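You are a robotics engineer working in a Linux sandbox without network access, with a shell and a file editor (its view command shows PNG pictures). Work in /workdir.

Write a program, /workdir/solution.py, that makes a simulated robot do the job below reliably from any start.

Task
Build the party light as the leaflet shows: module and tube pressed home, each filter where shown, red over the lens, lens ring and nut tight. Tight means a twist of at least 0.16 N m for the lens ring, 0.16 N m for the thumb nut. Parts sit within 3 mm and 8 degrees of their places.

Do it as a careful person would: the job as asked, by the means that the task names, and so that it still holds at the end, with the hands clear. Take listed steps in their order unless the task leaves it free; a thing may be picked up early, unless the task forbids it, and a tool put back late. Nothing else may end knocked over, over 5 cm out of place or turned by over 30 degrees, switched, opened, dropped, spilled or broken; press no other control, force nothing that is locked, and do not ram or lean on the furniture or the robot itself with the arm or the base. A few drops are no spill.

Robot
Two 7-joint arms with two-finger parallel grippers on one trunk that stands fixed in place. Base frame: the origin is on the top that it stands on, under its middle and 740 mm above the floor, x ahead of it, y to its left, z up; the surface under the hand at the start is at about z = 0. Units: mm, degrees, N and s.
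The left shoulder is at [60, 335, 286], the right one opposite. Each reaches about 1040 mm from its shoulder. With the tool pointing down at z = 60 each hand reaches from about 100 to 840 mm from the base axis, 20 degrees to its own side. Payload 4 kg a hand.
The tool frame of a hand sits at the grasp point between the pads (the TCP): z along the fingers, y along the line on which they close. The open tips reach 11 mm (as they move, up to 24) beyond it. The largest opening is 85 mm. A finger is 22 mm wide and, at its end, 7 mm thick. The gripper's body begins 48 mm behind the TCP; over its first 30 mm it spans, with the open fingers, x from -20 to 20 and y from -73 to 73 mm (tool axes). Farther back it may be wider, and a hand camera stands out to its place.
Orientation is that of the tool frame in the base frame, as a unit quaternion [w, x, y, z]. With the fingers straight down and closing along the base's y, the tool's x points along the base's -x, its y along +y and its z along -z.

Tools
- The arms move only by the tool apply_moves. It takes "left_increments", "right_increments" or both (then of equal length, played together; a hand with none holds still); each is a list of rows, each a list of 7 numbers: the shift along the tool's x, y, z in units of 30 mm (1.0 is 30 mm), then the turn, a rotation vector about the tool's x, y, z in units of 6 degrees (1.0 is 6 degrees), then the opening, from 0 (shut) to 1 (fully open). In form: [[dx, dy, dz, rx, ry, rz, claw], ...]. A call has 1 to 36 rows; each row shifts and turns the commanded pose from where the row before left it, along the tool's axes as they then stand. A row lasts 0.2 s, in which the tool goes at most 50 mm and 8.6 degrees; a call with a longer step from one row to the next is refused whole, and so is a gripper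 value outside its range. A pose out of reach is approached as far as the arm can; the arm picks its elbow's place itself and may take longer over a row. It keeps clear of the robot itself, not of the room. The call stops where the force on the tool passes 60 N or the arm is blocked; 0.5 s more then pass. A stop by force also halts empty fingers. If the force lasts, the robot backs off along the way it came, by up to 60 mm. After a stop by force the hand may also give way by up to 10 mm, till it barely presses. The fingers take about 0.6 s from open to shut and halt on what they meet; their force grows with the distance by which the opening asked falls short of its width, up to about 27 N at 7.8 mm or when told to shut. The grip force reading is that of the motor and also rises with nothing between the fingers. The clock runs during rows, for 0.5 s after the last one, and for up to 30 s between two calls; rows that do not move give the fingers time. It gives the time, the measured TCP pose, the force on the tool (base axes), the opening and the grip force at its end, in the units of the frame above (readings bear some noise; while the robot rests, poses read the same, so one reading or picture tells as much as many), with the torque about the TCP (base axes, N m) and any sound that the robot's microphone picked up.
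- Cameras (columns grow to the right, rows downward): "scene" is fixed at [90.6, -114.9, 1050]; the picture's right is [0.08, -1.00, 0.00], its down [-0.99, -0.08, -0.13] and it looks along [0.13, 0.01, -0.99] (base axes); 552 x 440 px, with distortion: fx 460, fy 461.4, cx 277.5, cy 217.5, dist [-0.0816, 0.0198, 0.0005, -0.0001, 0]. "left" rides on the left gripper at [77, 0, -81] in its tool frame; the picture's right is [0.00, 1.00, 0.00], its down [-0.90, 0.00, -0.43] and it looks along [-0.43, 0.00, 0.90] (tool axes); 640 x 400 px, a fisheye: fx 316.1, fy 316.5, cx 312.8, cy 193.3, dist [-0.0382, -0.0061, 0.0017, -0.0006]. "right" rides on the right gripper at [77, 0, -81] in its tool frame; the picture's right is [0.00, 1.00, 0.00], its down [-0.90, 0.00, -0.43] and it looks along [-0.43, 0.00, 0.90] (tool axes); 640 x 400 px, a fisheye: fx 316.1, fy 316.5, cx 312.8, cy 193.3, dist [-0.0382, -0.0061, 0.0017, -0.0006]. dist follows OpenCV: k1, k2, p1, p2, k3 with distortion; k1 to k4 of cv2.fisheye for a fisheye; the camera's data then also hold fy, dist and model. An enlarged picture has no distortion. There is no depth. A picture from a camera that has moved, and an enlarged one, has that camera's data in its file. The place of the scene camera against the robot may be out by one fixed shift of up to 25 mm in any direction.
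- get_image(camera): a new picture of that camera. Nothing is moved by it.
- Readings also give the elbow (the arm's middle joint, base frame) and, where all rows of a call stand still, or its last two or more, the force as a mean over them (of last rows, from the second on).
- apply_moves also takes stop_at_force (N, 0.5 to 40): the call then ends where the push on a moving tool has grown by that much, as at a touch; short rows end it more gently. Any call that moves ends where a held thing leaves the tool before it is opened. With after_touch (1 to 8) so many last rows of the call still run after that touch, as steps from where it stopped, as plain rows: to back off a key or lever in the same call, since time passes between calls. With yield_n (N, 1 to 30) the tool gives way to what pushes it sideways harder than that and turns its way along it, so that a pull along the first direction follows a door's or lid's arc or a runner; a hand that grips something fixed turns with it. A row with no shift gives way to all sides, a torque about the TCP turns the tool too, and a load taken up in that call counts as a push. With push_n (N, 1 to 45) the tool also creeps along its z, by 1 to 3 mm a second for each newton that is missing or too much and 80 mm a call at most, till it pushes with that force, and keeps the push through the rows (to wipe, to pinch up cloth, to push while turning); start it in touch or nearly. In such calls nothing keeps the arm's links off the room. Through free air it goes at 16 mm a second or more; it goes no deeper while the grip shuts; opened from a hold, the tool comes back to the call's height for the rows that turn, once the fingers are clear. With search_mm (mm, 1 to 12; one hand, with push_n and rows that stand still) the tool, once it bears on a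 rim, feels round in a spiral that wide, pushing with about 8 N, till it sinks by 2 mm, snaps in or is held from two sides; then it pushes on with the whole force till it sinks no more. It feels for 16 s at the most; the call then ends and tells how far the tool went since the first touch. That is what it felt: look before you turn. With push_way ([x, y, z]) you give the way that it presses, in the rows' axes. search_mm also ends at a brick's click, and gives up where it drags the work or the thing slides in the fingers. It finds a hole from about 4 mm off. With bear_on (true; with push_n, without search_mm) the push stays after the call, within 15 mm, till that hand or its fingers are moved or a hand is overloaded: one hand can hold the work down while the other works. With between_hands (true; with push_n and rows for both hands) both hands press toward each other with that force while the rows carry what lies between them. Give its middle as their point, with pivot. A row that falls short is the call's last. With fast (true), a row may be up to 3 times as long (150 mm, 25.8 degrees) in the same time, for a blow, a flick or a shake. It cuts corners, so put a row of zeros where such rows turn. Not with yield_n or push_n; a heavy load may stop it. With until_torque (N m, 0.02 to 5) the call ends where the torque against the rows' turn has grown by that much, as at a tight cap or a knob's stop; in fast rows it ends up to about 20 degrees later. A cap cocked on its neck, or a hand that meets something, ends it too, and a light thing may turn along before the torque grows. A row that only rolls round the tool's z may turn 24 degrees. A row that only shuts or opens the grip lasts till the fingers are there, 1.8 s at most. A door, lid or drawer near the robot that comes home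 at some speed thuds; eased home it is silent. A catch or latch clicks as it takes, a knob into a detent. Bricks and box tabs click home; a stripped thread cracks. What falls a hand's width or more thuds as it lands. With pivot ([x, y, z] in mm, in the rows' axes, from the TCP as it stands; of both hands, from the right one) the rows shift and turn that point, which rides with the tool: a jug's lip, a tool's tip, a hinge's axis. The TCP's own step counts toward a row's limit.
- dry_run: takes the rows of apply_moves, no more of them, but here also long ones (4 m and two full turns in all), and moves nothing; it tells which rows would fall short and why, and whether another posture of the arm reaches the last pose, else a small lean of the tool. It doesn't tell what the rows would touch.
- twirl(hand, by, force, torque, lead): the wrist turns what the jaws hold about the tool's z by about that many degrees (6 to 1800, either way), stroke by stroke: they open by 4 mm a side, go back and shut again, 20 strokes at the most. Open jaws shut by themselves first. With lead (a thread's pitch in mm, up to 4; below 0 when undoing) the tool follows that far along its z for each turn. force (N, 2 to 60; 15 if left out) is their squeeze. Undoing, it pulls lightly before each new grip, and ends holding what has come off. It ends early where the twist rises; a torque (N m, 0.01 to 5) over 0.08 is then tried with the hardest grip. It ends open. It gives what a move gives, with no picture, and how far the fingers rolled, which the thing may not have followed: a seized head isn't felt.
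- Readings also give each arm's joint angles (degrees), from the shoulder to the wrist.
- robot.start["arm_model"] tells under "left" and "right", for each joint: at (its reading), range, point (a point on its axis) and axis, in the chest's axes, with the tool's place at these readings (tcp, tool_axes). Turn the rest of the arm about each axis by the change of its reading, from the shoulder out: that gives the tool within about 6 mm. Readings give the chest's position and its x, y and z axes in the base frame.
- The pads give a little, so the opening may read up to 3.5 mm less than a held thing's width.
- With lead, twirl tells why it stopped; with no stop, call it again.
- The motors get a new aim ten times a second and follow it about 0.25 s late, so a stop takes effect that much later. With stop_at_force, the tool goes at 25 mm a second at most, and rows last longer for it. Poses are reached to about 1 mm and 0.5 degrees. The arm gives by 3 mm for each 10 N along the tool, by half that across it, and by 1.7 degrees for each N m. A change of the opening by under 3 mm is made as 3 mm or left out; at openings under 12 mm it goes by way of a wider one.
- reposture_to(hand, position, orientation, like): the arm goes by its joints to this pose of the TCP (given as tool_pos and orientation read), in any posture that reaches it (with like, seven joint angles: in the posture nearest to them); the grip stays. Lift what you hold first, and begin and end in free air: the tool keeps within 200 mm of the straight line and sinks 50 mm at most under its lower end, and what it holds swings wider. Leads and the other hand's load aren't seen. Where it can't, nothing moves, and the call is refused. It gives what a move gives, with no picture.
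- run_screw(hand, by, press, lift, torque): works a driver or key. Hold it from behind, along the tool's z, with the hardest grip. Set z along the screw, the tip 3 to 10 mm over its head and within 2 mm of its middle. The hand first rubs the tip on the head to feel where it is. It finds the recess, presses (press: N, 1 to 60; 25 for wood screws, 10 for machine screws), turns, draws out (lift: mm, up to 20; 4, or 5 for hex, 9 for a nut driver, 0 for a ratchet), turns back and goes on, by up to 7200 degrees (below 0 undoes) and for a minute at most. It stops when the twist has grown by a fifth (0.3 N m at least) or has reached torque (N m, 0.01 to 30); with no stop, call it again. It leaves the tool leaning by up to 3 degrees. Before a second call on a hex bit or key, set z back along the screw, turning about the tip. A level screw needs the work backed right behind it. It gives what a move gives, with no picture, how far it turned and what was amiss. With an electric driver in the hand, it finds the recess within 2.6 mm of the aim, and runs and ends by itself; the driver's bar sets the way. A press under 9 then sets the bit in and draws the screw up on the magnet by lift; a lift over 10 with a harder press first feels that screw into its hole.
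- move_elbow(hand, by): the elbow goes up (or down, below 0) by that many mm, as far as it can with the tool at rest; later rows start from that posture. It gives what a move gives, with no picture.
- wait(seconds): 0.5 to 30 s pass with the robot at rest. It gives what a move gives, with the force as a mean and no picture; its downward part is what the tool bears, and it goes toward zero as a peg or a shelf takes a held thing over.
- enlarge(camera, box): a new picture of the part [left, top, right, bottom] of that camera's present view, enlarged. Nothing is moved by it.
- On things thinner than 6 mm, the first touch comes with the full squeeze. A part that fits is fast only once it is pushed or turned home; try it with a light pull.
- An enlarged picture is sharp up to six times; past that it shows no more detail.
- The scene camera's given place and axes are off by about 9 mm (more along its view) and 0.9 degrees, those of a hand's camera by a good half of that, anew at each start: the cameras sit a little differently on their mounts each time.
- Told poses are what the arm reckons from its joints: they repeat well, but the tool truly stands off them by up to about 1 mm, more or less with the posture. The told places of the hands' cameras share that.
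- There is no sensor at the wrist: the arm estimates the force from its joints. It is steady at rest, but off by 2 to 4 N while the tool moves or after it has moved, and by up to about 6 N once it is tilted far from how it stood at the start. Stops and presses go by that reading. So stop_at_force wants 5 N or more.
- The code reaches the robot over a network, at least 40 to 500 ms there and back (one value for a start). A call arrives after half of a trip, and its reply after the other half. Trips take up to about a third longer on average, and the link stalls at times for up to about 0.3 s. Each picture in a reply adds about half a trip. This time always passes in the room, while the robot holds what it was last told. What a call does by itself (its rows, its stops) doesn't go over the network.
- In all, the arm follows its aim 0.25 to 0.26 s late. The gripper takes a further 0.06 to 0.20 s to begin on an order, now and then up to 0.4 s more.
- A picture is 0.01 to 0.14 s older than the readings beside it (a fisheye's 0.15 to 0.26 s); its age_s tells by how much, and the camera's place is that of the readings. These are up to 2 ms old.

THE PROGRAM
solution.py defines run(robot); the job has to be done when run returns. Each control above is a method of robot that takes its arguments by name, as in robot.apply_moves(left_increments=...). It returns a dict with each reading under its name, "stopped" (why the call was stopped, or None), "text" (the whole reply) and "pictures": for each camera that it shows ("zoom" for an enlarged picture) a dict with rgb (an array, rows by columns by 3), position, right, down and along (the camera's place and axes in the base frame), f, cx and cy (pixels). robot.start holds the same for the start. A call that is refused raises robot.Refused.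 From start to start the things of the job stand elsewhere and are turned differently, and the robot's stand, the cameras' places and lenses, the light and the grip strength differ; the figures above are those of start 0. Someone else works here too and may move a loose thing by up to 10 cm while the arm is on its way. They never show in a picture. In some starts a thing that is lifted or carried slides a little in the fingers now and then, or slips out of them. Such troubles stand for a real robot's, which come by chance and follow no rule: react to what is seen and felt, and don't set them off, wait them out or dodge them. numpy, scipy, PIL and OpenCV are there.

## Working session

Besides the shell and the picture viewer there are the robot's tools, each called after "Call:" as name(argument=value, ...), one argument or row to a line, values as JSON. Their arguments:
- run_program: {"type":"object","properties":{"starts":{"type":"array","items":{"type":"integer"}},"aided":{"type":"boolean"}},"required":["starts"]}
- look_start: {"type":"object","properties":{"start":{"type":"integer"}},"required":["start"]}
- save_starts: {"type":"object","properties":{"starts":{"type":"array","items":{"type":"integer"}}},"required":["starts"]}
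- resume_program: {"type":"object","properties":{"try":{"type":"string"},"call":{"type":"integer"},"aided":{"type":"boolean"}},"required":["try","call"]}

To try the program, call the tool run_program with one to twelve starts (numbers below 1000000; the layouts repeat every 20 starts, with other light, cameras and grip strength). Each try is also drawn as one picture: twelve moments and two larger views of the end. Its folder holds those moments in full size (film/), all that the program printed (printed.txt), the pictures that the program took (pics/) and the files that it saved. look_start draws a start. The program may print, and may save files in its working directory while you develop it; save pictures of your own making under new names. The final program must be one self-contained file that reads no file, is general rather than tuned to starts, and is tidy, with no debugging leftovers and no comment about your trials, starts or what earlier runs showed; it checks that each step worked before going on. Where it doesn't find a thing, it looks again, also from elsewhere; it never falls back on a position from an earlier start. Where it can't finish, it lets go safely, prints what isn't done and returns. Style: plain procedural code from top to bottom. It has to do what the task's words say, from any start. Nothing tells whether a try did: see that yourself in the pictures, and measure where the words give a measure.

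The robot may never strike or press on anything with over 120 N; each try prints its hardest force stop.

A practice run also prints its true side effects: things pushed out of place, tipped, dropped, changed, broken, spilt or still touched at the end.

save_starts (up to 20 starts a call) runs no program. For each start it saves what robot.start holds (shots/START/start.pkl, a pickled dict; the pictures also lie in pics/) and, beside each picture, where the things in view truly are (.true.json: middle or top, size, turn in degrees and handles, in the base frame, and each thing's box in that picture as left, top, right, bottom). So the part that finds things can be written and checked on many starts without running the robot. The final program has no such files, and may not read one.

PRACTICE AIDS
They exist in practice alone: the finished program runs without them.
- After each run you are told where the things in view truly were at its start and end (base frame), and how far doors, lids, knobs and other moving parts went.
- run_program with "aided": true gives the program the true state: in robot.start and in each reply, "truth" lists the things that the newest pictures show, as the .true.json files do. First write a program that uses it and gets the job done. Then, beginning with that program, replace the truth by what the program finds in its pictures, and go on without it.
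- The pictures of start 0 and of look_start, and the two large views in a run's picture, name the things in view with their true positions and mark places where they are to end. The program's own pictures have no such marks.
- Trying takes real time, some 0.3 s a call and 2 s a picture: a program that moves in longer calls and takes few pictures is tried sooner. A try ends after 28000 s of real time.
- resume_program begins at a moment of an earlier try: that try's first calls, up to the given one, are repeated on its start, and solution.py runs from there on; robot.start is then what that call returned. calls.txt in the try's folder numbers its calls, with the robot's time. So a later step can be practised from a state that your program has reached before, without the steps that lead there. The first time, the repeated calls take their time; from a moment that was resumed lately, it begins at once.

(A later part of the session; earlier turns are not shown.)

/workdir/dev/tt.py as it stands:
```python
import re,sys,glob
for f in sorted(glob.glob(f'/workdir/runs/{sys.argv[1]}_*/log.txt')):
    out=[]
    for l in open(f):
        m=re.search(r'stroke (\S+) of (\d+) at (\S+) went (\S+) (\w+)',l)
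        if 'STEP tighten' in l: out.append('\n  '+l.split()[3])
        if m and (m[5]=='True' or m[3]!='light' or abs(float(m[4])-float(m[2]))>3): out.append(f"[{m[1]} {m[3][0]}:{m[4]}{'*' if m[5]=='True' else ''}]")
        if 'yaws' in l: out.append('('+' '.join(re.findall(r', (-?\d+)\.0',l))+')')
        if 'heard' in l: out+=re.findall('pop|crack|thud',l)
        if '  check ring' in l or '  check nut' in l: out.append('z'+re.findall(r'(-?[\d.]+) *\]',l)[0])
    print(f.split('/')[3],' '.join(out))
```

```bash
cd /workdir; cat src/f_plan.py
```

```text
# ---------------------------------------------------------------- choosing grips

def grip_for(name, lean, pads=None):
    """The pose of a part in the tool frame, when the fingers lean so far from its axis."""
    c, s = np.cos(np.radians(lean)), np.sin(np.radians(lean))
    level = (pads or PARTS[name].pads) + 11 * abs(s) if c > -0.3 else height(name) - 3 - 11 * abs(s)
    tip = tool_frame([8 * s * abs(s), 0, level, 0, lean])
    return np.linalg.inv(tip @ frame(-tips(PARTS[name].width) * UP))


def tool_poses(grip, pose, step=10):
    """The tool poses, all round, at which a part held with this grip has this pose."""
    lean = np.degrees(np.arctan2(grip[0, 2], -grip[2, 2]))
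    if abs(pose[2, 2]) > 0.7:
        spin = heading((tool_frame([0, 0, 0, 0, lean]) @ grip)[:3, 0])
        yaws = heading(pose[:3, 0]) - spin + np.arange(0, 360, step)
    else:
        yaws = heading(pose[:3, 2]) + np.array([0, 180])
    ahead = pose[0, 2] * np.cos(np.radians(yaws)) + pose[1, 2] * np.sin(np.radians(yaws))
    poses = np.c_[np.zeros((len(yaws), 3)), yaws, wrapped(lean - np.degrees(np.arctan2(ahead, pose[2, 2])))]
    poses[:, :3] = pose[:3, 3] - tool_axes(poses) @ grip[:3, 3]
    return poses


def nearest_yaw(poses, yaw):
    return poses[np.argmin(abs(wrapped(poses[:, 3] - yaw)))]


def hover(poses):
    return np.maximum(raised(poses, 45), [-np.inf, -np.inf, LOW, -np.inf, -np.inf])


def costs(hand, poses, width):
    """How awkward each pose is for an arm; endless where it is out of reach or too close to something."""
    joints = posture(hand, poses)
    room = np.minimum(joint_room(joints), joint_room(posture(hand, hover(poses))))
    gap, usable = np.zeros(len(poses)), (room > 2) & (abs(poses[:, 4]) < 70)
    if usable.any():
        gap[usable] = clearance(hand, joints[usable], width)
    cost = abs(poses[:, 4]) - 2.5 * np.minimum(gap, 16) - np.minimum(room, 20) + 40 * state.blocked[hand]
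    return np.where(gap > 3, cost + state.dice.normal(0, 6 * state.setbacks, len(poses)), np.inf)


def placing_costs(hand, name, poses, goal):
    """On the housing the camera is best kept above the fingers and on the side away from the shaft."""
    cost = costs(hand, poses, PARTS[name].width + SPARE)
    if goal[2, 3] > 30:
        cost += np.maximum(-poses[:, 4], 0)
        way = goal[:3, 3] - carried(state.things["housing"], np.array([50, 0, 0]))
        way = way if length(way[:2]) > 20 else -state.things["housing"][:3, 0]
        cost += abs(wrapped(poses[:, 3] - heading(way))) * (0.3 if name == "wheel" else 0.08)
    return cost


def plan_move(name, pose, goal):
    """The cost, hand, grip and tool pose for taking a part so that it can be put at the goal."""
    best = (np.inf, None, None, None)
    tilts = 90 - 90 * np.round([pose[2, 2], goal[2, 2]])
    extras = range(-40, 41, 10) if tilts[0] == tilts[1] else range(-20, 21, 10)
    for hand in SIDE:
        for lean in {wrapped(sign * (tilts.mean() + extra)) for sign in (1, -1) for extra in extras}:
            grip = grip_for(name, lean)
            takes, puts = tool_poses(grip, pose), tool_poses(grip, goal)
            taking = costs(hand, takes, PARTS[name].width + SPARE)
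            if taking.min() < np.inf:
                putting = placing_costs(hand, name, puts, goal)
                total = taking + (np.tile(putting.reshape(4, 9).min(0), 4) if name == "wheel" else putting.min())
                best = min(best, (total.min() + 10 * state.parked[hand], hand, grip, takes[total.argmin()]),
                           key=itemgetter(0))
    return best


def plan_placing(goal):
    """The cost and the tool pose for putting the held part at a goal."""
    held = state.held
    poses = tool_poses(held.pose, goal, 90 if held.name == "wheel" else 10)
    cost = placing_costs(held.hand, held.name, poses, goal)
    return cost.min(), poses[cost.argmin()]


def free_spots(name):
    """Places on the table with room for a part, the nearest to the housing first."""
    spots, need = GRID[::10, ::10].reshape(-1, 3), PARTS[name].width / 2 + 45 + 60 * (name == "wheel")
    spots = spots[(room_at(spots + 5 * UP) > need) & (on_map(state.space, spots) > need)]
    spots = spots[length((spots - seat_of("wheel")[:3, 3])[:, :2]) > 150]
    return spots[np.argsort(length(spots - state.things["housing"][:3, 3]))]


def way_station(name):
    """Where to put a part down so that the next grip can take it to its place, or None."""
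    tilt = state.held.pose[2, 2] if state.held else -state.things[name][2, 2]
    options, stands = [], name != "module" and tilt < 0.3
    for spot in free_spots(name)[:60]:
        for stance in (stances(name) if name == "wheel" or stands else lying(name))[::2]:
            station = frame(spot) @ stance
            first = plan_placing(station)[0] if state.held else plan_move(name, state.things[name], station)[0]
            if first < np.inf:
                options.append((first + 2 * min(plan_move(name, station, rest_of(name))[0], 500), station))
        if sum(cost < 500 for cost, _ in options) >= 8:
            break
    return min(options, key=itemgetter(0), default=(np.inf, None))[1]


def plan_fetch(name):
    """The hand, opening and tool poses for taking a part anyhow and for leaving it in the open."""
    points, takes, puts = carried(state.things[name], contour(name)), [], []
    for yaw in range(0, 360, 10):
        aligned = local(frame(turn=yaw * UP), points)
        middle = carried(frame(turn=yaw * UP), (aligned.min(0) + aligned.max(0)) / 2)
        width = min(np.ptp(aligned[:, 1]), 75)
        poses = np.array([(*middle, yaw, pitch) for pitch in range(-60, 61, 10)])
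        poses[:, 2] = np.maximum(middle[2] - 4, points[:, 2].min() + 3 + 11 * abs(np.sin(np.radians(poses[:, 4]))))
        poses[:, :3] -= tips(width) * tool_axes(poses)[..., 2]
        for hand in SIDE:
            takes += [(cost + width, hand, width + 10, pose)
                      for cost, pose in zip(costs(hand, poses, width + 10), poses)]
    cost, hand, opening, pose = min(takes, key=itemgetter(0))
    for spot in free_spots(name)[:60]:
        goals = np.array([(*spot[:2], pose[2] - points[:, 2].min(), yaw, pose[4]) for yaw in range(0, 360, 30)])
        puts += zip(costs(hand, goals, opening) - min(room_at(spot + 5 * UP), 130), goals)
    more, goal = min(puts, key=itemgetter(0), default=(np.inf, None))
    if cost + more == np.inf:
        raise Trouble(f"cannot reach the {name}")
    return hand, opening, pose, goal


def gets_shut_in(name):
    """Whether a part on the table will be out of reach once the wheel is on."""
    state.coming = [("wheel", seat_of("wheel"))]
    cost = plan_move(name, state.things[name], rest_of(name))[0]
    state.coming = []
    return cost == np.inf


def screwing_range(name):
    """A hand, the pose at which its strokes begin, and how far it can turn clockwise from there."""
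    poses, options = tool_poses(grip_for(name, 0), seat_of(name) @ frame(1 * UP))[::-1], []
    for hand in SIDE:
        usable = np.tile(costs(hand, poses, PARTS[name].width + 10) < np.inf, 2)
        for first in range(36):
            sweep = 10 * np.cumprod(usable[first:first + 18]).sum() - 10
            options.append((min(sweep, 110) + sweep / 20 - 15 * state.parked[hand] - 40 * state.blocked[hand],
                            hand, poses[first], sweep))
    _, hand, pose, sweep = max(options, key=itemgetter(0))
    if sweep < 40:
        raise Trouble(f"no room to turn the {name}")
    return hand, pose, sweep
```

```bash
cd /workdir; cat src/g_act.py
```

```text
# ---------------------------------------------------------------- handling parts

def look(hand, name, pose):
    return close_view(hand, carried(pose, 1.15 * contour(name)))


def find(name):
    """Looks for a thing from above where it last was, and then from farther and farther away."""
    last = state.last[name][:2, 3]
    survey([name], [last, *sorted(LOOKOUTS, key=lambda spot: length(spot - last))])


def lose(name, pose, why):
    state.things.pop(name, None)
    state.last[name] = pose
    return Trouble(f"the {name} {why}")


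def is_held(hand, name):
    return abs(state.read[hand + "_width"] - PARTS[name].width) < 3.5


def lower(hand, pose, above):
    """Comes down to a pose, feeling its way over the last so many mm."""
    go(hand, raised(pose, above), step=25)
    if go(hand, pose, rest=1, step=5, stop_at_force=8):
        raise Trouble("something is in the fingers' way")


def withdraw(hand, name):
    """Opens the fingers round a part and draws them up."""
    set_opening(hand, PARTS[name].width + SPARE - 3)
    go(hand, hover(state.aim[hand]), rest=2, step=15)


def measure_part(name, hand, opening, pose):
    """Brings an open hand just above the pose for taking a part, and measures that from there."""
    believed = state.things[name]
    set_opening(hand, opening)
    travel(hand, raised(pose, 70))
    seen, quality = fit_in_place(look(hand, name, believed), name, believed)
    if quality < 0.55:
        raise lose(name, believed, "is not where it was")
    state.things[name] = seen
    if length(middle_of(name, seen) - middle_of(name, believed)) > 8:
        raise Trouble(f"the {name} has moved")
    return seen


def pick(name, hand, grip, pose):
    """Grips a part and lifts it."""
    width = PARTS[name].width
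    seen = measure_part(name, hand, width + SPARE, pose)
    pose = nearest_yaw(tool_poses(grip, seen), pose[3])
    pitch = np.radians(pose[4])
    pose[2] = max(pose[2], 2 + tips(width) * np.cos(pitch) + 11 * abs(np.sin(pitch)))
    state.last[name] = state.things.pop(name)
    lower(hand, pose, 50)
    set_opening(hand, 0)
    if not is_held(hand, name):
        raise Trouble(f"the {name} was missed")
    state.held = SimpleNamespace(name=name, hand=hand, pose=np.linalg.inv(measured_frame(hand)) @ seen)
    state.held.pose[1, 3] = 0
    go(hand, hover(pose), step=20)


def measure_grip():
    """Finds how the part sits in the fingers."""
    held = state.held
    if not is_held(held.hand, held.name):
        raise Trouble(f"the {held.name} has left the fingers")
    view = look(held.hand, held.name, measured_frame(held.hand) @ held.pose)
    shape, guess, axes = SHAPES[held.name], view.tool @ held.pose, view.tool[:3, :3]
    spin, hidden = 3 if held.name == "wheel" else 0, [(fingers(view.width), view.tool)]
    pose, quality = fit(view, shape, guess, (2, 0.5, 0, 0, 2, spin), 4, hidden, axes)
    slides = (0, 4, -4, 8, -8, 12, -12, 16, -16) if quality < 0.8 else (0,)
    slid, better = max((fit(view, shape, frame(z * UP) @ guess, (3, 0.5, 3, 0, 10, spin), 6, hidden, axes)
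                        for z in slides), key=QUALITY)
    if better > quality + 0.1:
        pose, quality = slid, better
    if quality < 0.4:
        raise Trouble(f"cannot see how the {held.name} is held")
    held.pose = np.linalg.inv(view.tool) @ pose


def measure_base(hand, name):
    """Measures the housing or the mounted wheel."""
    believed = seat_of(name)
    pose, quality = fit_in_place(look(hand, name, believed), name, believed, reach=6)
    if quality < 0.45:
        raise lose("housing", seat_of("housing"), "is not where it was")
    if name == "wheel":
        state.play = state.play @ np.linalg.inv(believed) @ pose
    else:
        state.things[name] = pose


def carry_to(goal):
    """Brings the held part over a goal."""
    cost, pose = plan_placing(goal)
    if cost == np.inf:
        raise Trouble(f"cannot put the {state.held.name} there with this grip")
    travel(state.held.hand, hover(pose), rest=3)


def pose_for(goal):
    """The tool pose, near the present one, that puts the held part at a goal."""
    return nearest_yaw(tool_poses(state.held.pose, goal), state.aim[state.held.hand][3])


def foot_height():
    return (measured_frame(state.held.hand) @ state.held.pose)[2, 3]


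def release(pose):
    hand, name = state.held.hand, state.held.name
    state.held, state.things[name] = None, pose
    withdraw(hand, name)


def put_down():
    """Sets the held part on a free spot of the table."""
    hand, station = state.held.hand, way_station(state.held.name)
    if station is None:
        raise Trouble(f"no place to put the {state.held.name} down")
    state.space[length((GRID - station[:3, 3])[..., :2]) < 50] = 0
    carry_to(station)
    with suppress(Trouble):
        measure_grip()
    pose = pose_for(station)
    go(hand, hover(pose))
    go(hand, raised(pose, 35), step=25)
    go(hand, raised(pose, -2), step=2, stop_at_force=7)
    release(station)


def fetch(name):
    """Takes a part from a tight place with any grip that fits there, and leaves it in the open."""
    hand, opening, pose, goal = plan_fetch(name)
    planned = middle_of(name, state.things[name])
    pose[:3] += middle_of(name, measure_part(name, hand, opening, pose)) - planned
    if route(hand, hover(goal)) is None:
        raise Trouble(f"no clear way for the {name}")
    state.last[name] = state.things.pop(name)
    lower(hand, pose, 50)
    set_opening(hand, 0)
    if state.read[hand + "_width"] < 10:
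        raise Trouble(f"the {name} was missed")
    go(hand, hover(pose), step=20)
    travel(hand, hover(goal))
    state.last[name] = tool_frame(goal)
    lower(hand, raised(goal, 1), 30)
    set_opening(hand, opening)
    go(hand, hover(goal), step=15)


def take(name, direct=True):
    """Picks a part up for its place or, where one grip will not do, for another spot on the table."""
    if name not in state.things:
        find(name)
    cost, *plan = plan_move(name, state.things[name], rest_of(name))
    if cost == np.inf or not direct:
        station = way_station(name)
        if station is None:
            fetch(name)
            raise Trouble(f"the {name} had to be moved into the open")
        cost, *plan = plan_move(name, state.things[name], station)
    pick(name, *plan)


def shift(name):
    if not state.held:
        take(name, direct=False)
    put_down()


# ---------------------------------------------------------------- fitting parts

def seat(name):
    """Lowers the held part into its place; where it meets the rim, tries a little to each side."""
    hand, spec, pose = state.held.hand, PARTS[name], pose_for(rest_of(name))
    go(hand, hover(pose))
    lower(hand, raised(pose, spec.rim - spec.rest + 4), 25)
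    for count, offset in enumerate([np.zeros(3), *circle(1.1, 6), *circle(2.2, 9)]):
        attempt = pose + [*offset, (0, 2, -2)[count % 3] * (name == "wheel"), 0]
        go(hand, raised(attempt, state.aim[hand][2] - pose[2]), rest=1)
        go(hand, raised(attempt, -1.5), rest=1, step=1.5, stop_at_force=6)
        if not is_held(hand, name):
            raise Trouble(f"the {name} has left the fingers")
        L('   seat', name, count, 'foot %.1f' % foot_height(), state.read[hand + '_wrist_force'], state.read[hand + '_tool_pos'], attempt)
        if foot_height() < min(spec.rim - 2, spec.rest + 7.5):
            return
        go(hand, raised(state.aim[hand], 5))
    raise Trouble(f"the {name} does not go in")


def check(hand, name, goal):
    """Looks whether a part that has been let go sits where it should."""
    view, freedom = look(hand, name, goal), (1, 1, 2, 0, 0, 3 if name == "wheel" else 0)
    pose, quality = max((fit_thing(view, name, frame(z * UP) @ goal, freedom, 3) for z in (0, 3, 6, 9)), key=QUALITY)
    L('   check', name, local(goal, pose[:3, 3]), 'q %.2f' % quality)
    if quality < 0.45:
        raise Trouble(f"the {name} is not at its place")
    if length(pose[:3, 3] - goal[:3, 3]) > 3:
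        raise Trouble(f"the {name} is not home")


def press(hand):
    """Pushes down step by step, giving way sideways, until a snap is heard or the push is high; then eases off."""
    idle = np.array(state.read[hand + "_wrist_force"])
    for _ in range(9):
        push = state.read[hand + "_wrist_force"] - idle
        L('   press', push, state.read[hand + '_tool_pos'], state.aim[hand])
        if state.fast or push[2] > 32:
            break
        go(hand, state.aim[hand] + [*0.35 * push[:2], -2.5, 0, 0])
    go(hand, np.r_[measured(hand)[:3], state.aim[hand][3:]], step=6)


def go_over(name, opening):
    """Brings an upright hand over a mounted part. Gives the hand, its pose round the part and how far it can turn."""
    hand, start, sweep = screwing_range(name)
    set_opening(hand, opening)
    travel(hand, hover(start), rest=3)
    measure_base(hand, PARTS[name].base)
    return hand, nearest_yaw(tool_poses(grip_for(name, 0), seat_of(name) @ frame(1 * UP)), start[3]), sweep


def press_on_top(name):
    """Presses a part home with the finger tips."""
    opening = PARTS[name].width - 10
    hand, pose, _ = go_over(name, opening)
    pose[2] = PARTS[name].rest + height(name) + tips(opening)
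    lower(hand, raised(pose, 2), 20)
    press(hand)
    state.opening[hand] += 4
    go(hand, hover(pose), step=15)
    if not state.fast:
        raise Trouble(f"the {name} does not snap in")


def press_under_ring():
    """Presses a tube that has come loose home again, with a leaning grip below the ring."""
    options = [(cost - 2 * lean, hand, lean, pose[3]) for hand in SIDE for lean in (50, 60)
               for poses in [tool_poses(grip_for("tube", lean, 2.5), rest_of("tube"))]
               for cost, pose in zip(costs(hand, poses, PARTS["tube"].width + SPARE), poses)]
    cost, hand, lean, yaw = min(options)
    if cost == np.inf:
        raise Trouble("cannot reach the loose tube")
    grip = grip_for("tube", lean, 2.5)
    set_opening(hand, PARTS["tube"].width + SPARE)
    travel(hand, hover(nearest_yaw(tool_poses(grip, rest_of("tube")), yaw)), rest=3)
    measure_base(hand, "housing")
    lower(hand, nearest_yaw(tool_poses(grip, rest_of("tube")), yaw), 45)
    shut_gently(hand, "tube")
    press(hand)
    withdraw(hand, "tube")
    if not state.fast:
        raise Trouble("the tube does not snap in")


def mount(name):
    """Gets a part into a grip that suits its place, and puts it there."""
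    if name in PUSH_FITS and state.fast and not state.held:
        return
    if state.held and state.setbacks % 3 == 2:
        put_down()
    for _ in range(3):
        if not state.held:
            take(name)
        if plan_placing(rest_of(name))[0] < np.inf:
            break
        put_down()
    else:
        raise Trouble(f"found no grip for the {name}")
    hand = state.held.hand
    carry_to(rest_of(name))
    measure_grip()
    measure_base(hand, PARTS[name].base)
    seat(name)
    if name in PUSH_FITS:
        press(hand)
        if not state.fast:
            measure_grip()
            if foot_height() > PARTS[name].rest + 4:
                raise Trouble(f"the {name} is stuck")
    release(rest_of(name))
    if name not in PUSH_FITS:
        check(hand, name, rest_of(name))
    elif not state.fast:
        press_on_top(name)


# ---------------------------------------------------------------- turning parts

def give_way(hand, down=0):
    """The shift from the aim to where a gripped part holds the hand, along the line on which the fingers close."""
    return 0, local(state.command[hand], measured_frame(hand)[:3, 3])[1], down


def shut_gently(hand, name):
    """Shuts the fingers on a mounted part by stages, so that the hand has time to give way."""
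    width = PARTS[name].width
    set_opening(hand, width + 2, width - 1, width - 4, 0)
    if not is_held(hand, name):
        raise Trouble(f"the {name} was missed")


def stroke(hand, name, start, sweep, torque=0.5):
    """Turns a gripped part slowly, lets go and turns back. Tells whether the twist grew by that torque."""
    if not is_held(hand, name):
        raise lose("housing", seat_of("housing"), "is not where it was")
    L('   grip', state.read[hand + '_tool_pos'], state.aim[hand], state.read[hand + '_wrist_force'], state.read[hand + '_width'], state.read[hand + '_gripper_force'])
    stood = roll(hand, -sweep, give_way(hand, 2), turn=5, until_torque=torque)
    went, back = wrapped(start[3] - state.aim[hand][3]), give_way(hand, state.aim[hand][2] - start[2])
    L('   stroke', round(state.turned), 'of', round(sweep), 'at', 'hard' if state.opening[hand] == 0 else 'light', 'went %.0f' % went, stood, state.read[hand + '_wrist_force'])
    set_opening(hand, PARTS[name].width + 8)
    roll(hand, went, back, turn=22.5)
    state.turned += went
    if name == "ring" and not state.fast:
        raise Trouble("the tube has come loose")
    return stood


def tighten(name):
    """Runs a part down its thread with a light grip, which spares the tube, and pulls it tight with the hardest.

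    The arm feels the twist only roughly, so the part has to stand it several times. A stop by torque may
    let the part turn back a little, so the last stroke goes on until the fingers slip.
    """
    if name == "ring" and not state.fast:
        press_under_ring()
    spec, proofs = PARTS[name], 0
    hand, start, sweep = go_over(name, spec.width + 8)
    lower(hand, start, 25)
    for _ in range(spec.thread // sweep + 30):
        if state.turned < spec.thread - 10:
            set_opening(hand, spec.width + 1, spec.width - 2.5)
            stroke(hand, name, start, min(sweep, spec.thread - state.turned))
        else:
            shut_gently(hand, name)
            proofs = proofs + 1 if stroke(hand, name, start, 30, 0.28) else max(proofs - 1, 0)
        if proofs == 3:
            shut_gently(hand, name)
            stroke(hand, name, start, 35)
            go(hand, hover(state.aim[hand]), rest=2, step=15)
            measure_base(hand, spec.base)
            return check(hand, name, seat_of(name))
    raise Trouble(f"the {name} does not get tight")


def wheel_skew(hand):
    """How far the wheel is turned from where the red filter is right over the lens."""
    measure_base(hand, "housing")
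    measure_base(hand, "wheel")
    L('   skew %.1f' % heading(state.play[:3, 0]))
    return heading(state.play[:3, 0])


def align(name):
    """Turns the wheel within its play until it is true."""
    hand, start, _ = go_over(name, PARTS[name].width + 8)
    for _ in range(4):
        if abs(wheel_skew(hand)) < 1.2:
            return
        lower(hand, start, 25)
        shut_gently(hand, name)
        for _ in range(2):
            measure_base(hand, name)
            L('   in grip %.1f' % heading(state.play[:3, 0]))
            roll(hand, -np.clip(heading(state.play[:3, 0]), -6, 6), give_way(hand))
        withdraw(hand, name)
    raise Trouble("the wheel stays askew")


# ---------------------------------------------------------------- the job

def rise(hand):
    """Lifts a hand; where it cannot go straight up, draws it back along the fingers first."""
    for back in (0, 30, 30):
        with suppress(Trouble):
            out = as_pose(state.command[hand] @ frame(-back * UP))
            return follow(hand, [tool_frame(out), tool_frame(hover(out))], step=15)


def back_off():
    """After a setback: opens fingers that hold nothing, lifts the hands and unwinds the arms."""
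    if state.held and not is_held(state.held.hand, state.held.name):
        state.last[state.held.name], state.held = measured_frame(state.held.hand), None
    for hand in SIDE:
        if not holds(hand) and not state.parked[hand]:
            set_opening(hand, np.clip(state.read[hand + "_width"] + 8, 30, 85))
        if state.aim[hand][2] < LOW + 20:
            rise(hand)
        joints = np.array(state.read[hand + "_joint angles"])
        if abs(joints[2]) > 60 or joint_room(joints) < -5:
            outward = -SIDE[hand] * heading(state.aim[hand][:3] - shoulder(hand))
            swing(hand, joints, np.array([outward, 18, 0, 72, 0, 90, 0]))


def persist(action, name):
    """Tries a step again after each setback, a limited number of times."""
    state.blocked = dict.fromkeys(SIDE, 0)
    for state.setbacks in range(8):
        try:
            if state.setbacks:
                back_off()
            if "housing" not in state.things:
                find("housing")
            return action(name)
        except (Trouble, state.robot.Refused) as trouble:
            print(f"Setback: {trouble}")
    raise Trouble(f"gave up on the {name}")


def build():
    get_ready()
    survey(list(SIGNS), LOOKOUTS, least=3)
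    for name in PARTS:
        if name in PUSH_FITS:
            state.fast = False
        if name == "wheel":
            for other in filter(gets_shut_in, list(PARTS)[4:]):
                persist(shift, other)
        if name == "nut":
            persist(align, "wheel")
        persist(mount, name)
        state.things.pop(name, None)
        state.mounted.append(name)
        if PARTS[name].thread:
            state.turned = 0
            persist(tighten, name)
        state.done.append(name)


def let_go():
    """Lowers the held part until it touches, and opens the fingers."""
    hand = state.held.hand
    go(hand, raised(state.aim[hand], -state.aim[hand][2]), step=5, stop_at_force=6)
    release(measured_frame(hand) @ state.held.pose)


def clear_hands():
    """Sets down what is still held and parks the arms."""
    for set_down in (put_down, put_down, let_go):
        with suppress(Trouble, state.robot.Refused):
            back_off()
            if state.held:
                set_down() if "housing" in state.things else let_go()
            for hand in SIDE:
                if not state.parked[hand] and state.leaflet is not None:
                    park(hand)
            return


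def run(robot):
    begin(robot)
    try:
        build()
    except (Trouble, robot.Refused) as trouble:
        print(f"Stopped: {trouble}. Not done: {', '.join(name for name in PARTS if name not in state.done)}")
    clear_hands()
    print("done", state.done)
```

```bash
cd /workdir; python3 dev/tt.py 052 | head -150; ls runs | tail -5; ls runs/052_start30 | head -50; cat runs/052_start30/printed.txt
```

```text
052_start21 z-0.9 
  ring [900 h:30] (71 19 -5) [930 h:3*] (72 18 -5) [933 h:7*] (70 16 -5) [940 h:2*] (70 16 -5) [943 h:35] (53 0 -5) z0.1 thud z1.8 
  nut [2160 h:30] (-45 -95 -5) [2190 h:14*] (-59 -95 -5) [2204 h:15*] (-60 -95 -5) [2220 h:4*] (-57 -95 -5) [2224 h:35] (-66 -95 -5) z-0.8
052_start25 z-0.9 
  ring [900 h:22*] (62 14 -171) [922 h:2*] (60 13 -171) [925 h:2*] (60 13 -171) [926 h:18*] (52 6 -171) z0.2 z0.7 
  nut [2160 h:30] (117 9 -171) [2190 h:24*] (97 9 -171) [2214 h:2*] (97 9 -171) [2216 h:1*] (97 9 -171) [2217 h:35] (97 9 -171) z0.2
052_start26 z-0.6 
  ring [900 h:28*] (-133 -40 -7) [928 h:7*] (-133 -42 -7) [935 h:6*] (-135 -43 -7) [942 h:12*] (-140 -47 -7) z-0.4 z2.3 
  nut [2160 h:30] (-126 173 -7) [2190 h:30] (-148 173 -7) [2220 h:30] (-148 173 -7) [2250 h:23*] (-148 173 -7) [2273 h:30] (-148 173 -7) [2303 h:8*] (-148 173 -7) [2311 h:1*] (-148 173 -7) [2313 h:2*] (-148 173 -7) [2315 h:26*] (-148 173 -7) z0.5
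052_start30 z-1.2 
  ring [900 h:2*] (-59 80 74) [902 h:2*] (-61 80 74) [904 h:3*] (-63 79 74) [908 h:3*] (-64 77 74) z-0.3 z0.5 
  nut [2160 h:8*] (-35 73 74) [2168 h:9*] (-36 73 74) [2177 h:8*] (-35 73 74) [2185 h:20*] (-42 73 74) z0.1
052_start32 z-0.2 
  ring [900 h:23*] (-7 -159 -90) [923 h:3*] (-8 -160 -90) [926 h:2*] (-9 -161 -90) [928 h:15*] (-18 -169 -90) z0.4 z2.5 
  nut [2160 h:27*] (143 180 -90) [2187 h:4*] (137 180 -90) [2192 h:3*] (137 180 -90) [2195 h:5*] (137 180 -90) z0.3
052_start33 z-1.1 
  ring [900 h:12*] (-35 83 91) [912 h:12*] (-43 79 91) [924 h:4*] (-46 78 91) [928 h:10*] (-53 74 91) z-0.2 z1.6 
  nut [2160 h:22*] (-50 90 90) [2182 h:3*] (-48 90 90) [2185 h:12*] (-52 90 90) [2197 h:35] (-59 90 90) z1.
052_start34 z-0.6 
  ring [900 h:10*] (-83 -177 -164) [910 h:4*] (-87 -178 -164) [913 h:2*] (-89 -178 -164) [916 h:23*] (-102 171 -164) z0.6 z1.3 
  nut [2160 h:11*] (60 -74 -164) [2171 h:7*] (61 -74 -164) [2178 h:6*] (61 -74 -164) [2184 h:35] (60 -74 -164) z0.6
052_start35 z-0.7 
  ring [900 h:5*] (-104 -74 -90) [905 h:6*] (-109 -75 -90) [911 h:6*] (-114 -76 -90) [917 h:5*] (-116 -78 -90) z0.5 z2.8 
  nut [2160 h:30] (110 0 -90) [2190 h:26*] (104 0 -90) [2216 h:5*] (98 0 -90) [2221 h:2*] (98 0 -90) [2223 h:33*] (98 0 -90) z0.9
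052_start36 z-0.5 
  ring [900 h:12*] (-75 159 0) [912 h:2*] (-75 157 0) [914 h:4*] (-78 155 0) [918 h:8*] (-81 153 0) z-0.3 z0.9 
  nut [2160 h:21*] (41 -90 0) [2181 h:9*] (41 -90 0) [2190 h:11*] (41 -90 0) [2201 h:13*] (41 -90 0) z-0.2
052_start37 pop z0.1 
  ring [900 h:3*] (-24 -165 83) [903 h:2*] (-26 -165 83) [905 h:5*] (-31 -166 83) [910 h:11*] (-42 -170 83) z1. z1.9 
  nut [2160 h:19*] (-57 -97 83) [2179 h:10*] (-57 -97 83) [2189 h:19*] (-66 -97 83) [2208 h:26*] (-69 -97 83) z0.9
052_start38 thud thud pop z0.2 
  ring [900 h:15*] (9 96 -174) [915 h:6*] (5 95 -174) [920 h:2*] (5 94 -174) [923 h:5*] (3 91 -174) z0.7 z0.6 
  nut [2160 h:22*] (104 96 -174) [2182 h:14*] (103 96 -174) [2195 h:13*] (103 96 -174) [2208 h:35] (100 96 -174) z2.3
052_start39 thud z-1.4 
  ring [900 h:5*] (-32 123 -5) [905 h:8*] (-40 120 -5) [913 h:7*] (-41 118 -5) [919 h:18*] (-51 109 -5) z-0.1 thud z0.9 
  nut [2160 h:8*] (-46 -94 -5) [2168 h:10*] (-54 -94 -5) [2178 h:23*] (-63 -94 -5) [2201 h:35] (-63 -94 -5) z-0.1
052_start35
052_start36
052_start37
052_start38
052_start39
calls.txt
film
film.png
fits.pkl
log.txt
pics
printed.txt
s_align_wheel.pkl
s_mount_blue.pkl
s_mount_green.pkl
s_mount_module.pkl
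s_mount_nut.pkl
s_mount_red.pkl
s_mount_ring.pkl
s_mount_tube.pkl
s_mount_wheel.pkl
s_mount_yellow.pkl
s_tighten_nut.pkl
s_tighten_ring.pkl
solution.py
v001.pkl
v002.pkl
v003.pkl
v004.pkl
v005.pkl
v006.pkl
v007.pkl
v008.pkl
v009.pkl
v010.pkl
v011.pkl
v012.pkl
v013.pkl
v014.pkl
v015.pkl
v016.pkl
v017.pkl
v018.pkl
v019.pkl
v020.pkl
v021.pkl
v022.pkl
v023.pkl
v024.pkl
v025.pkl
v026.pkl
v027.pkl
v028.pkl
v029.pkl
v030.pkl
done ['module', 'tube', 'ring', 'wheel', 'red', 'yellow', 'blue', 'green', 'nut']
```

```bash
cd /workdir; cat dev/leaf2.py; python3 dev/leaf2.py 052; python3 -c "import pyflakes" ; python3 -c "import pycodestyle"; ls dev
```

```text
exec(open('/workdir/dev/vz.py').read())
ims=[]
for d in sorted(glob.glob(f'/workdir/runs/{sys.argv[1]}_start*')):
    run=d.split('/')[-1];best=(0,None)
    Lf=lv(run,12).raw['leaflet']
    U,V=np.meshgrid(np.arange(-40,-230,-.7),np.arange(140,-20,-.7))
    P=carried(Lf,np.stack([V*.5,U,V*.866],-1))
    for i in range(1,40):
        v=lv(run,i)
        if v.dist is None:continue
        px=project(v,P)
        if in_picture(v,px).all():
            a=abs(cv2.contourArea(px[[0,0,-1,-1],[0,-1,-1,0]].astype('f4')))
            if a>best[0]:best=a,sample(v.image,px)
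    im=np.clip(best[1][...,::-1]*1.3,0,255).astype(np.uint8).copy();cv2.putText(im,run[-2:],(3,18),0,.6,(255,0,255),2);ims.append(im)
sheet(ims,4,380)
blob.py
bundle.py
cstat.py
d1.py
d2.py
d3.py
d4.py
d5.py
drops.py
e1.py
e2.py
e3.py
e4.py
e5.py
ed.py
g1.py
g2.py
grid.py
hard.pkl
hard2.pkl
leaf.py
leaf2.py
lib0.py
log.py
m1.py
m2.py
m3.py
mc.py
mc2.py
meas.py
mk.sh
mock.py
mont.py
mounts.pkl
ortho.py
pk.py
poses.pkl
show.py
t1.py
t10.py
t2.py
t3.py
t4.py
t5.py
t6.py
t7.py
t8.py
t9.py
tt.py
vz.py
x0.py
x1.py
x2.py
x3.py
x3b.py
x4.py
x5.py
x6.py
x7.py
xb.pyTraceback (most recent call last):
  File "<string>", line 1, in <module>
    import pyflakes
ModuleNotFoundError: No module named 'pyflakes'
Traceback (most recent call last):
  File "<string>", line 1, in <module>
    import pycodestyle
ModuleNotFoundError: No module named 'pycodestyle'
```

View /workdir/pics/a.png

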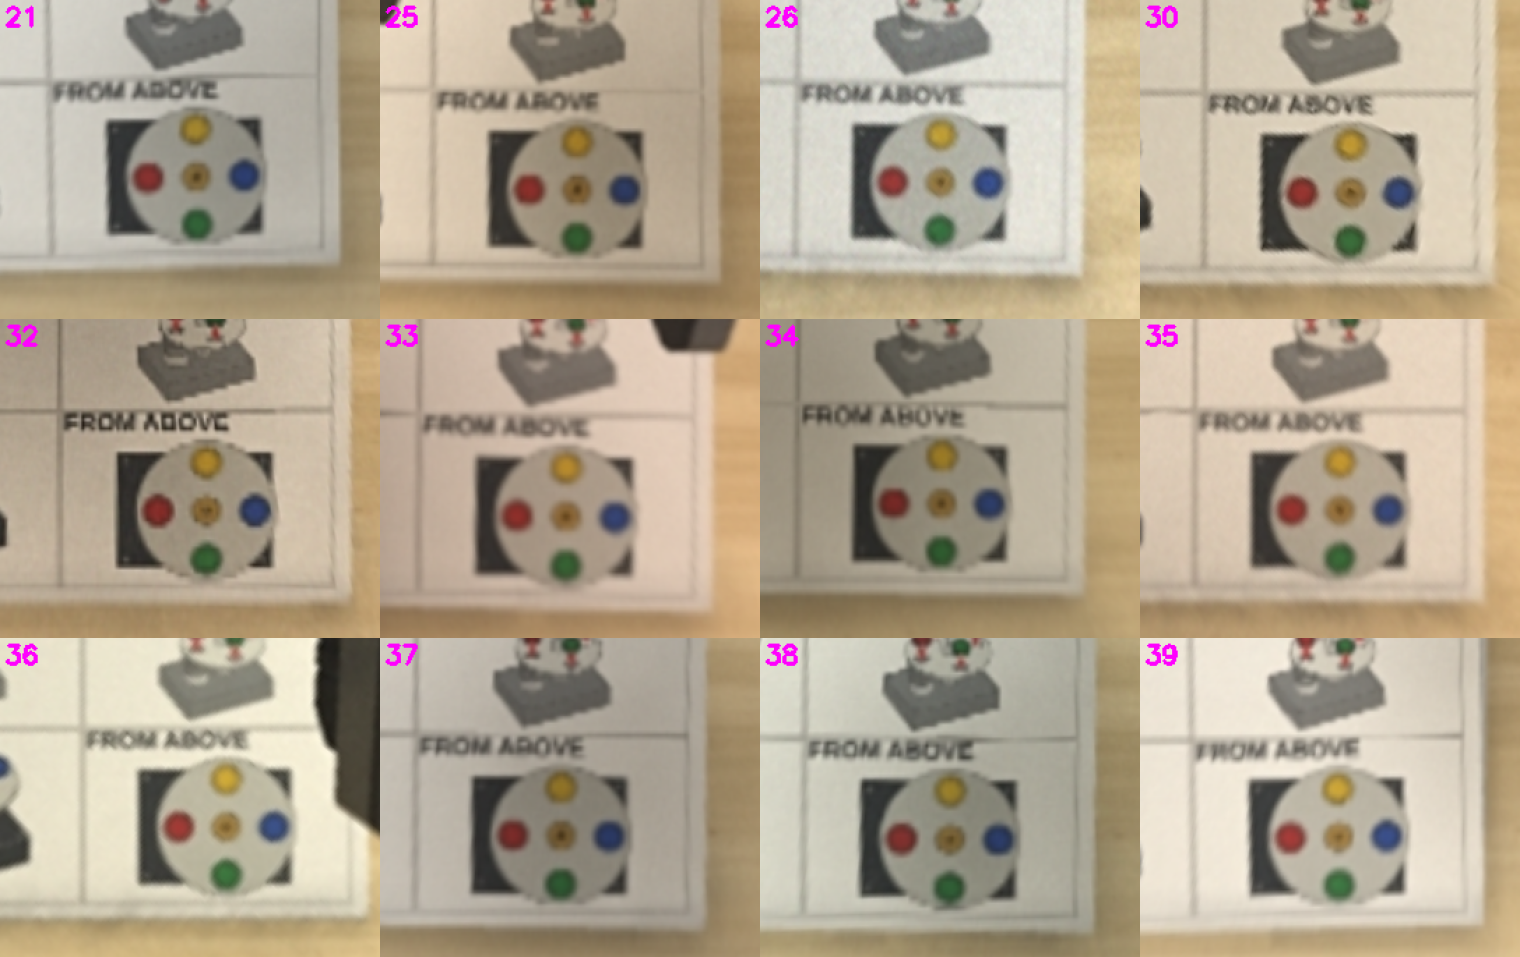

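```bash
cd /workdir; cat > dev/final.sh <<'EOF'
cd /workdir && cat src/[a-y]_*.py | grep -v -E "^\s*L\(" | grep -v 'print("done"' > solution.py && python3 -m py_compile solution.py && python3 dev/lint.py
EOF
cat > dev/lint.py <<'EOF'
import ast,builtins,re,collections
src=open('/workdir/solution.py').read();t=ast.parse(src)
print('lines',src.count('\n'),'longest',max(map(len,src.splitlines())))
top=set()
for n in t.body:
    if isinstance(n,(ast.FunctionDef,ast.ClassDef)):top.add(n.name)
    elif isinstance(n,(ast.Import,ast.ImportFrom)):top|={(a.asname or a.name).split('.')[0] for a in n.names}
    else:top|={x.id for x in ast.walk(n) if isinstance(x,ast.Name) and isinstance(x.ctx,ast.Store)}
loads=collections.Counter(x.id for x in ast.walk(t) if isinstance(x,ast.Name) and isinstance(x.ctx,ast.Load))
print('unused top',[n for n in top if not loads[n]])
for f in t.body:
    if isinstance(f,ast.FunctionDef):
        st={x.id for x in ast.walk(f) if isinstance(x,ast.Name) and isinstance(x.ctx,ast.Store)}|{x.arg for x in ast.walk(f) if isinstance(x,ast.arg)}|{x.name for x in ast.walk(f) if isinstance(x,(ast.FunctionDef,ast.ExceptHandler)) and x is not f and x.name}
        ld={x.id for x in ast.walk(f) if isinstance(x,ast.Name) and isinstance(x.ctx,ast.Load)}
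        if st-ld-{'_'}:print('unused in',f.name,st-ld-{'_'})
        if ld-st-top-set(dir(builtins)):print('UNDEFINED in',f.name,ld-st-top-set(dir(builtins)))
        if st&top:print('shadows in',f.name,st&top)
print('state attrs',collections.Counter(re.findall(r'state\.(\w+)',src)))
print([l for l in src.splitlines() if re.search(r'print\(|open\(|truth|pickle|start ?\d',l)])
EOF
sh dev/final.sh; tail -20 solution.py
```

```text
lines 1527 longest 120
unused top []
shadows in gap_to_solid {'x', 'y', 'z'}
shadows in body {'name'}
shadows in gap_to {'outline'}
shadows in height {'name'}
shadows in middle_of {'name'}
shadows in seat_of {'name'}
shadows in rest_of {'name'}
shadows in known_things {'name'}
shadows in posture {'swing'}
shadows in arm_balls {'x', 'y', 'z'}
shadows in fingers {'y'}
shadows in obstacles {'name'}
shadows in lifts {'z'}
shadows in measured_frame {'x', 'y', 'z'}
shadows in follow {'shift'}
shadows in roll {'shift'}
shadows in swing {'x', 'y', 'z'}
shadows in project {'x', 'y', 'z'}
shadows in outline {'x', 'y', 'z'}
shadows in contour {'name'}
shadows in visible_edges {'body'}
shadows in edge_normals {'run'}
shadows in calibrate {'y', 'shift'}
shadows in colours {'name'}
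shadows in map_clutter {'name'}
shadows in band {'x', 'y', 'height'}
shadows in box_band {'height'}
shadows in lying {'name'}
shadows in may_have_fallen {'name'}
shadows in stances {'name'}
shadows in signs_of {'x', 'name', 'y'}
shadows in likeness {'colour'}
shadows in surfaces {'name'}
shadows in candidates {'name'}
shadows in fit_thing {'name'}
shadows in fit_in_place {'name'}
shadows in best_fit {'name'}
shadows in scan {'name'}
shadows in survey {'name'}
shadows in grip_for {'name'}
shadows in placing_costs {'name'}
shadows in plan_move {'name'}
shadows in free_spots {'name'}
shadows in way_station {'name'}
shadows in plan_fetch {'name'}
shadows in gets_shut_in {'name'}
shadows in screwing_range {'name'}
shadows in look {'name'}
shadows in find {'name'}
shadows in lose {'name'}
shadows in is_held {'name'}
shadows in withdraw {'name'}
shadows in measure_part {'name'}
shadows in pick {'name'}
shadows in measure_grip {'z'}
shadows in measure_base {'name'}
shadows in release {'name'}
shadows in fetch {'name'}
shadows in take {'name'}
shadows in shift {'name'}
shadows in seat {'name'}
shadows in check {'name', 'z'}
shadows in go_over {'name'}
shadows in press_on_top {'name'}
shadows in mount {'name'}
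shadows in shut_gently {'name'}
shadows in stroke {'name'}
shadows in tighten {'name'}
shadows in align {'name'}
shadows in persist {'name'}
shadows in build {'name'}
shadows in run {'name'}
state attrs Counter({'held': 41, 'things': 28, 'aim': 22, 'read': 12, 'fast': 10, 'robot': 7, 'parked': 7, 'last': 7, 'mounted': 6, 'leaflet': 6, 'play': 5, 'opening': 5, 'command': 5, 'blocked': 4, 'space': 4, 'bare': 4, 'setbacks': 4, 'turned': 4, 'coming': 3, 'parking': 3, 'wood': 3, 'clutter': 2, 'mount': 2, 'lens': 2, 'calibrated': 2, 'paper': 2, 'done': 2, 'dice': 1})
['            print(f"Setback: {trouble}")', '        print(f"Stopped: {trouble}. Not done: {\', \'.join(name for name in PARTS if name not in state.done)}")']
def clear_hands():
    """Sets down what is still held and parks the arms."""
    for set_down in (put_down, put_down, let_go):
        with suppress(Trouble, state.robot.Refused):
            back_off()
            if state.held:
                set_down() if "housing" in state.things else let_go()
            for hand in SIDE:
                if not state.parked[hand] and state.leaflet is not None:
                    park(hand)
            return


def run(robot):
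    begin(robot)
    try:
        build()
    except (Trouble, robot.Refused) as trouble:
        print(f"Stopped: {trouble}. Not done: {', '.join(name for name in PARTS if name not in state.done)}")
    clear_hands()
```

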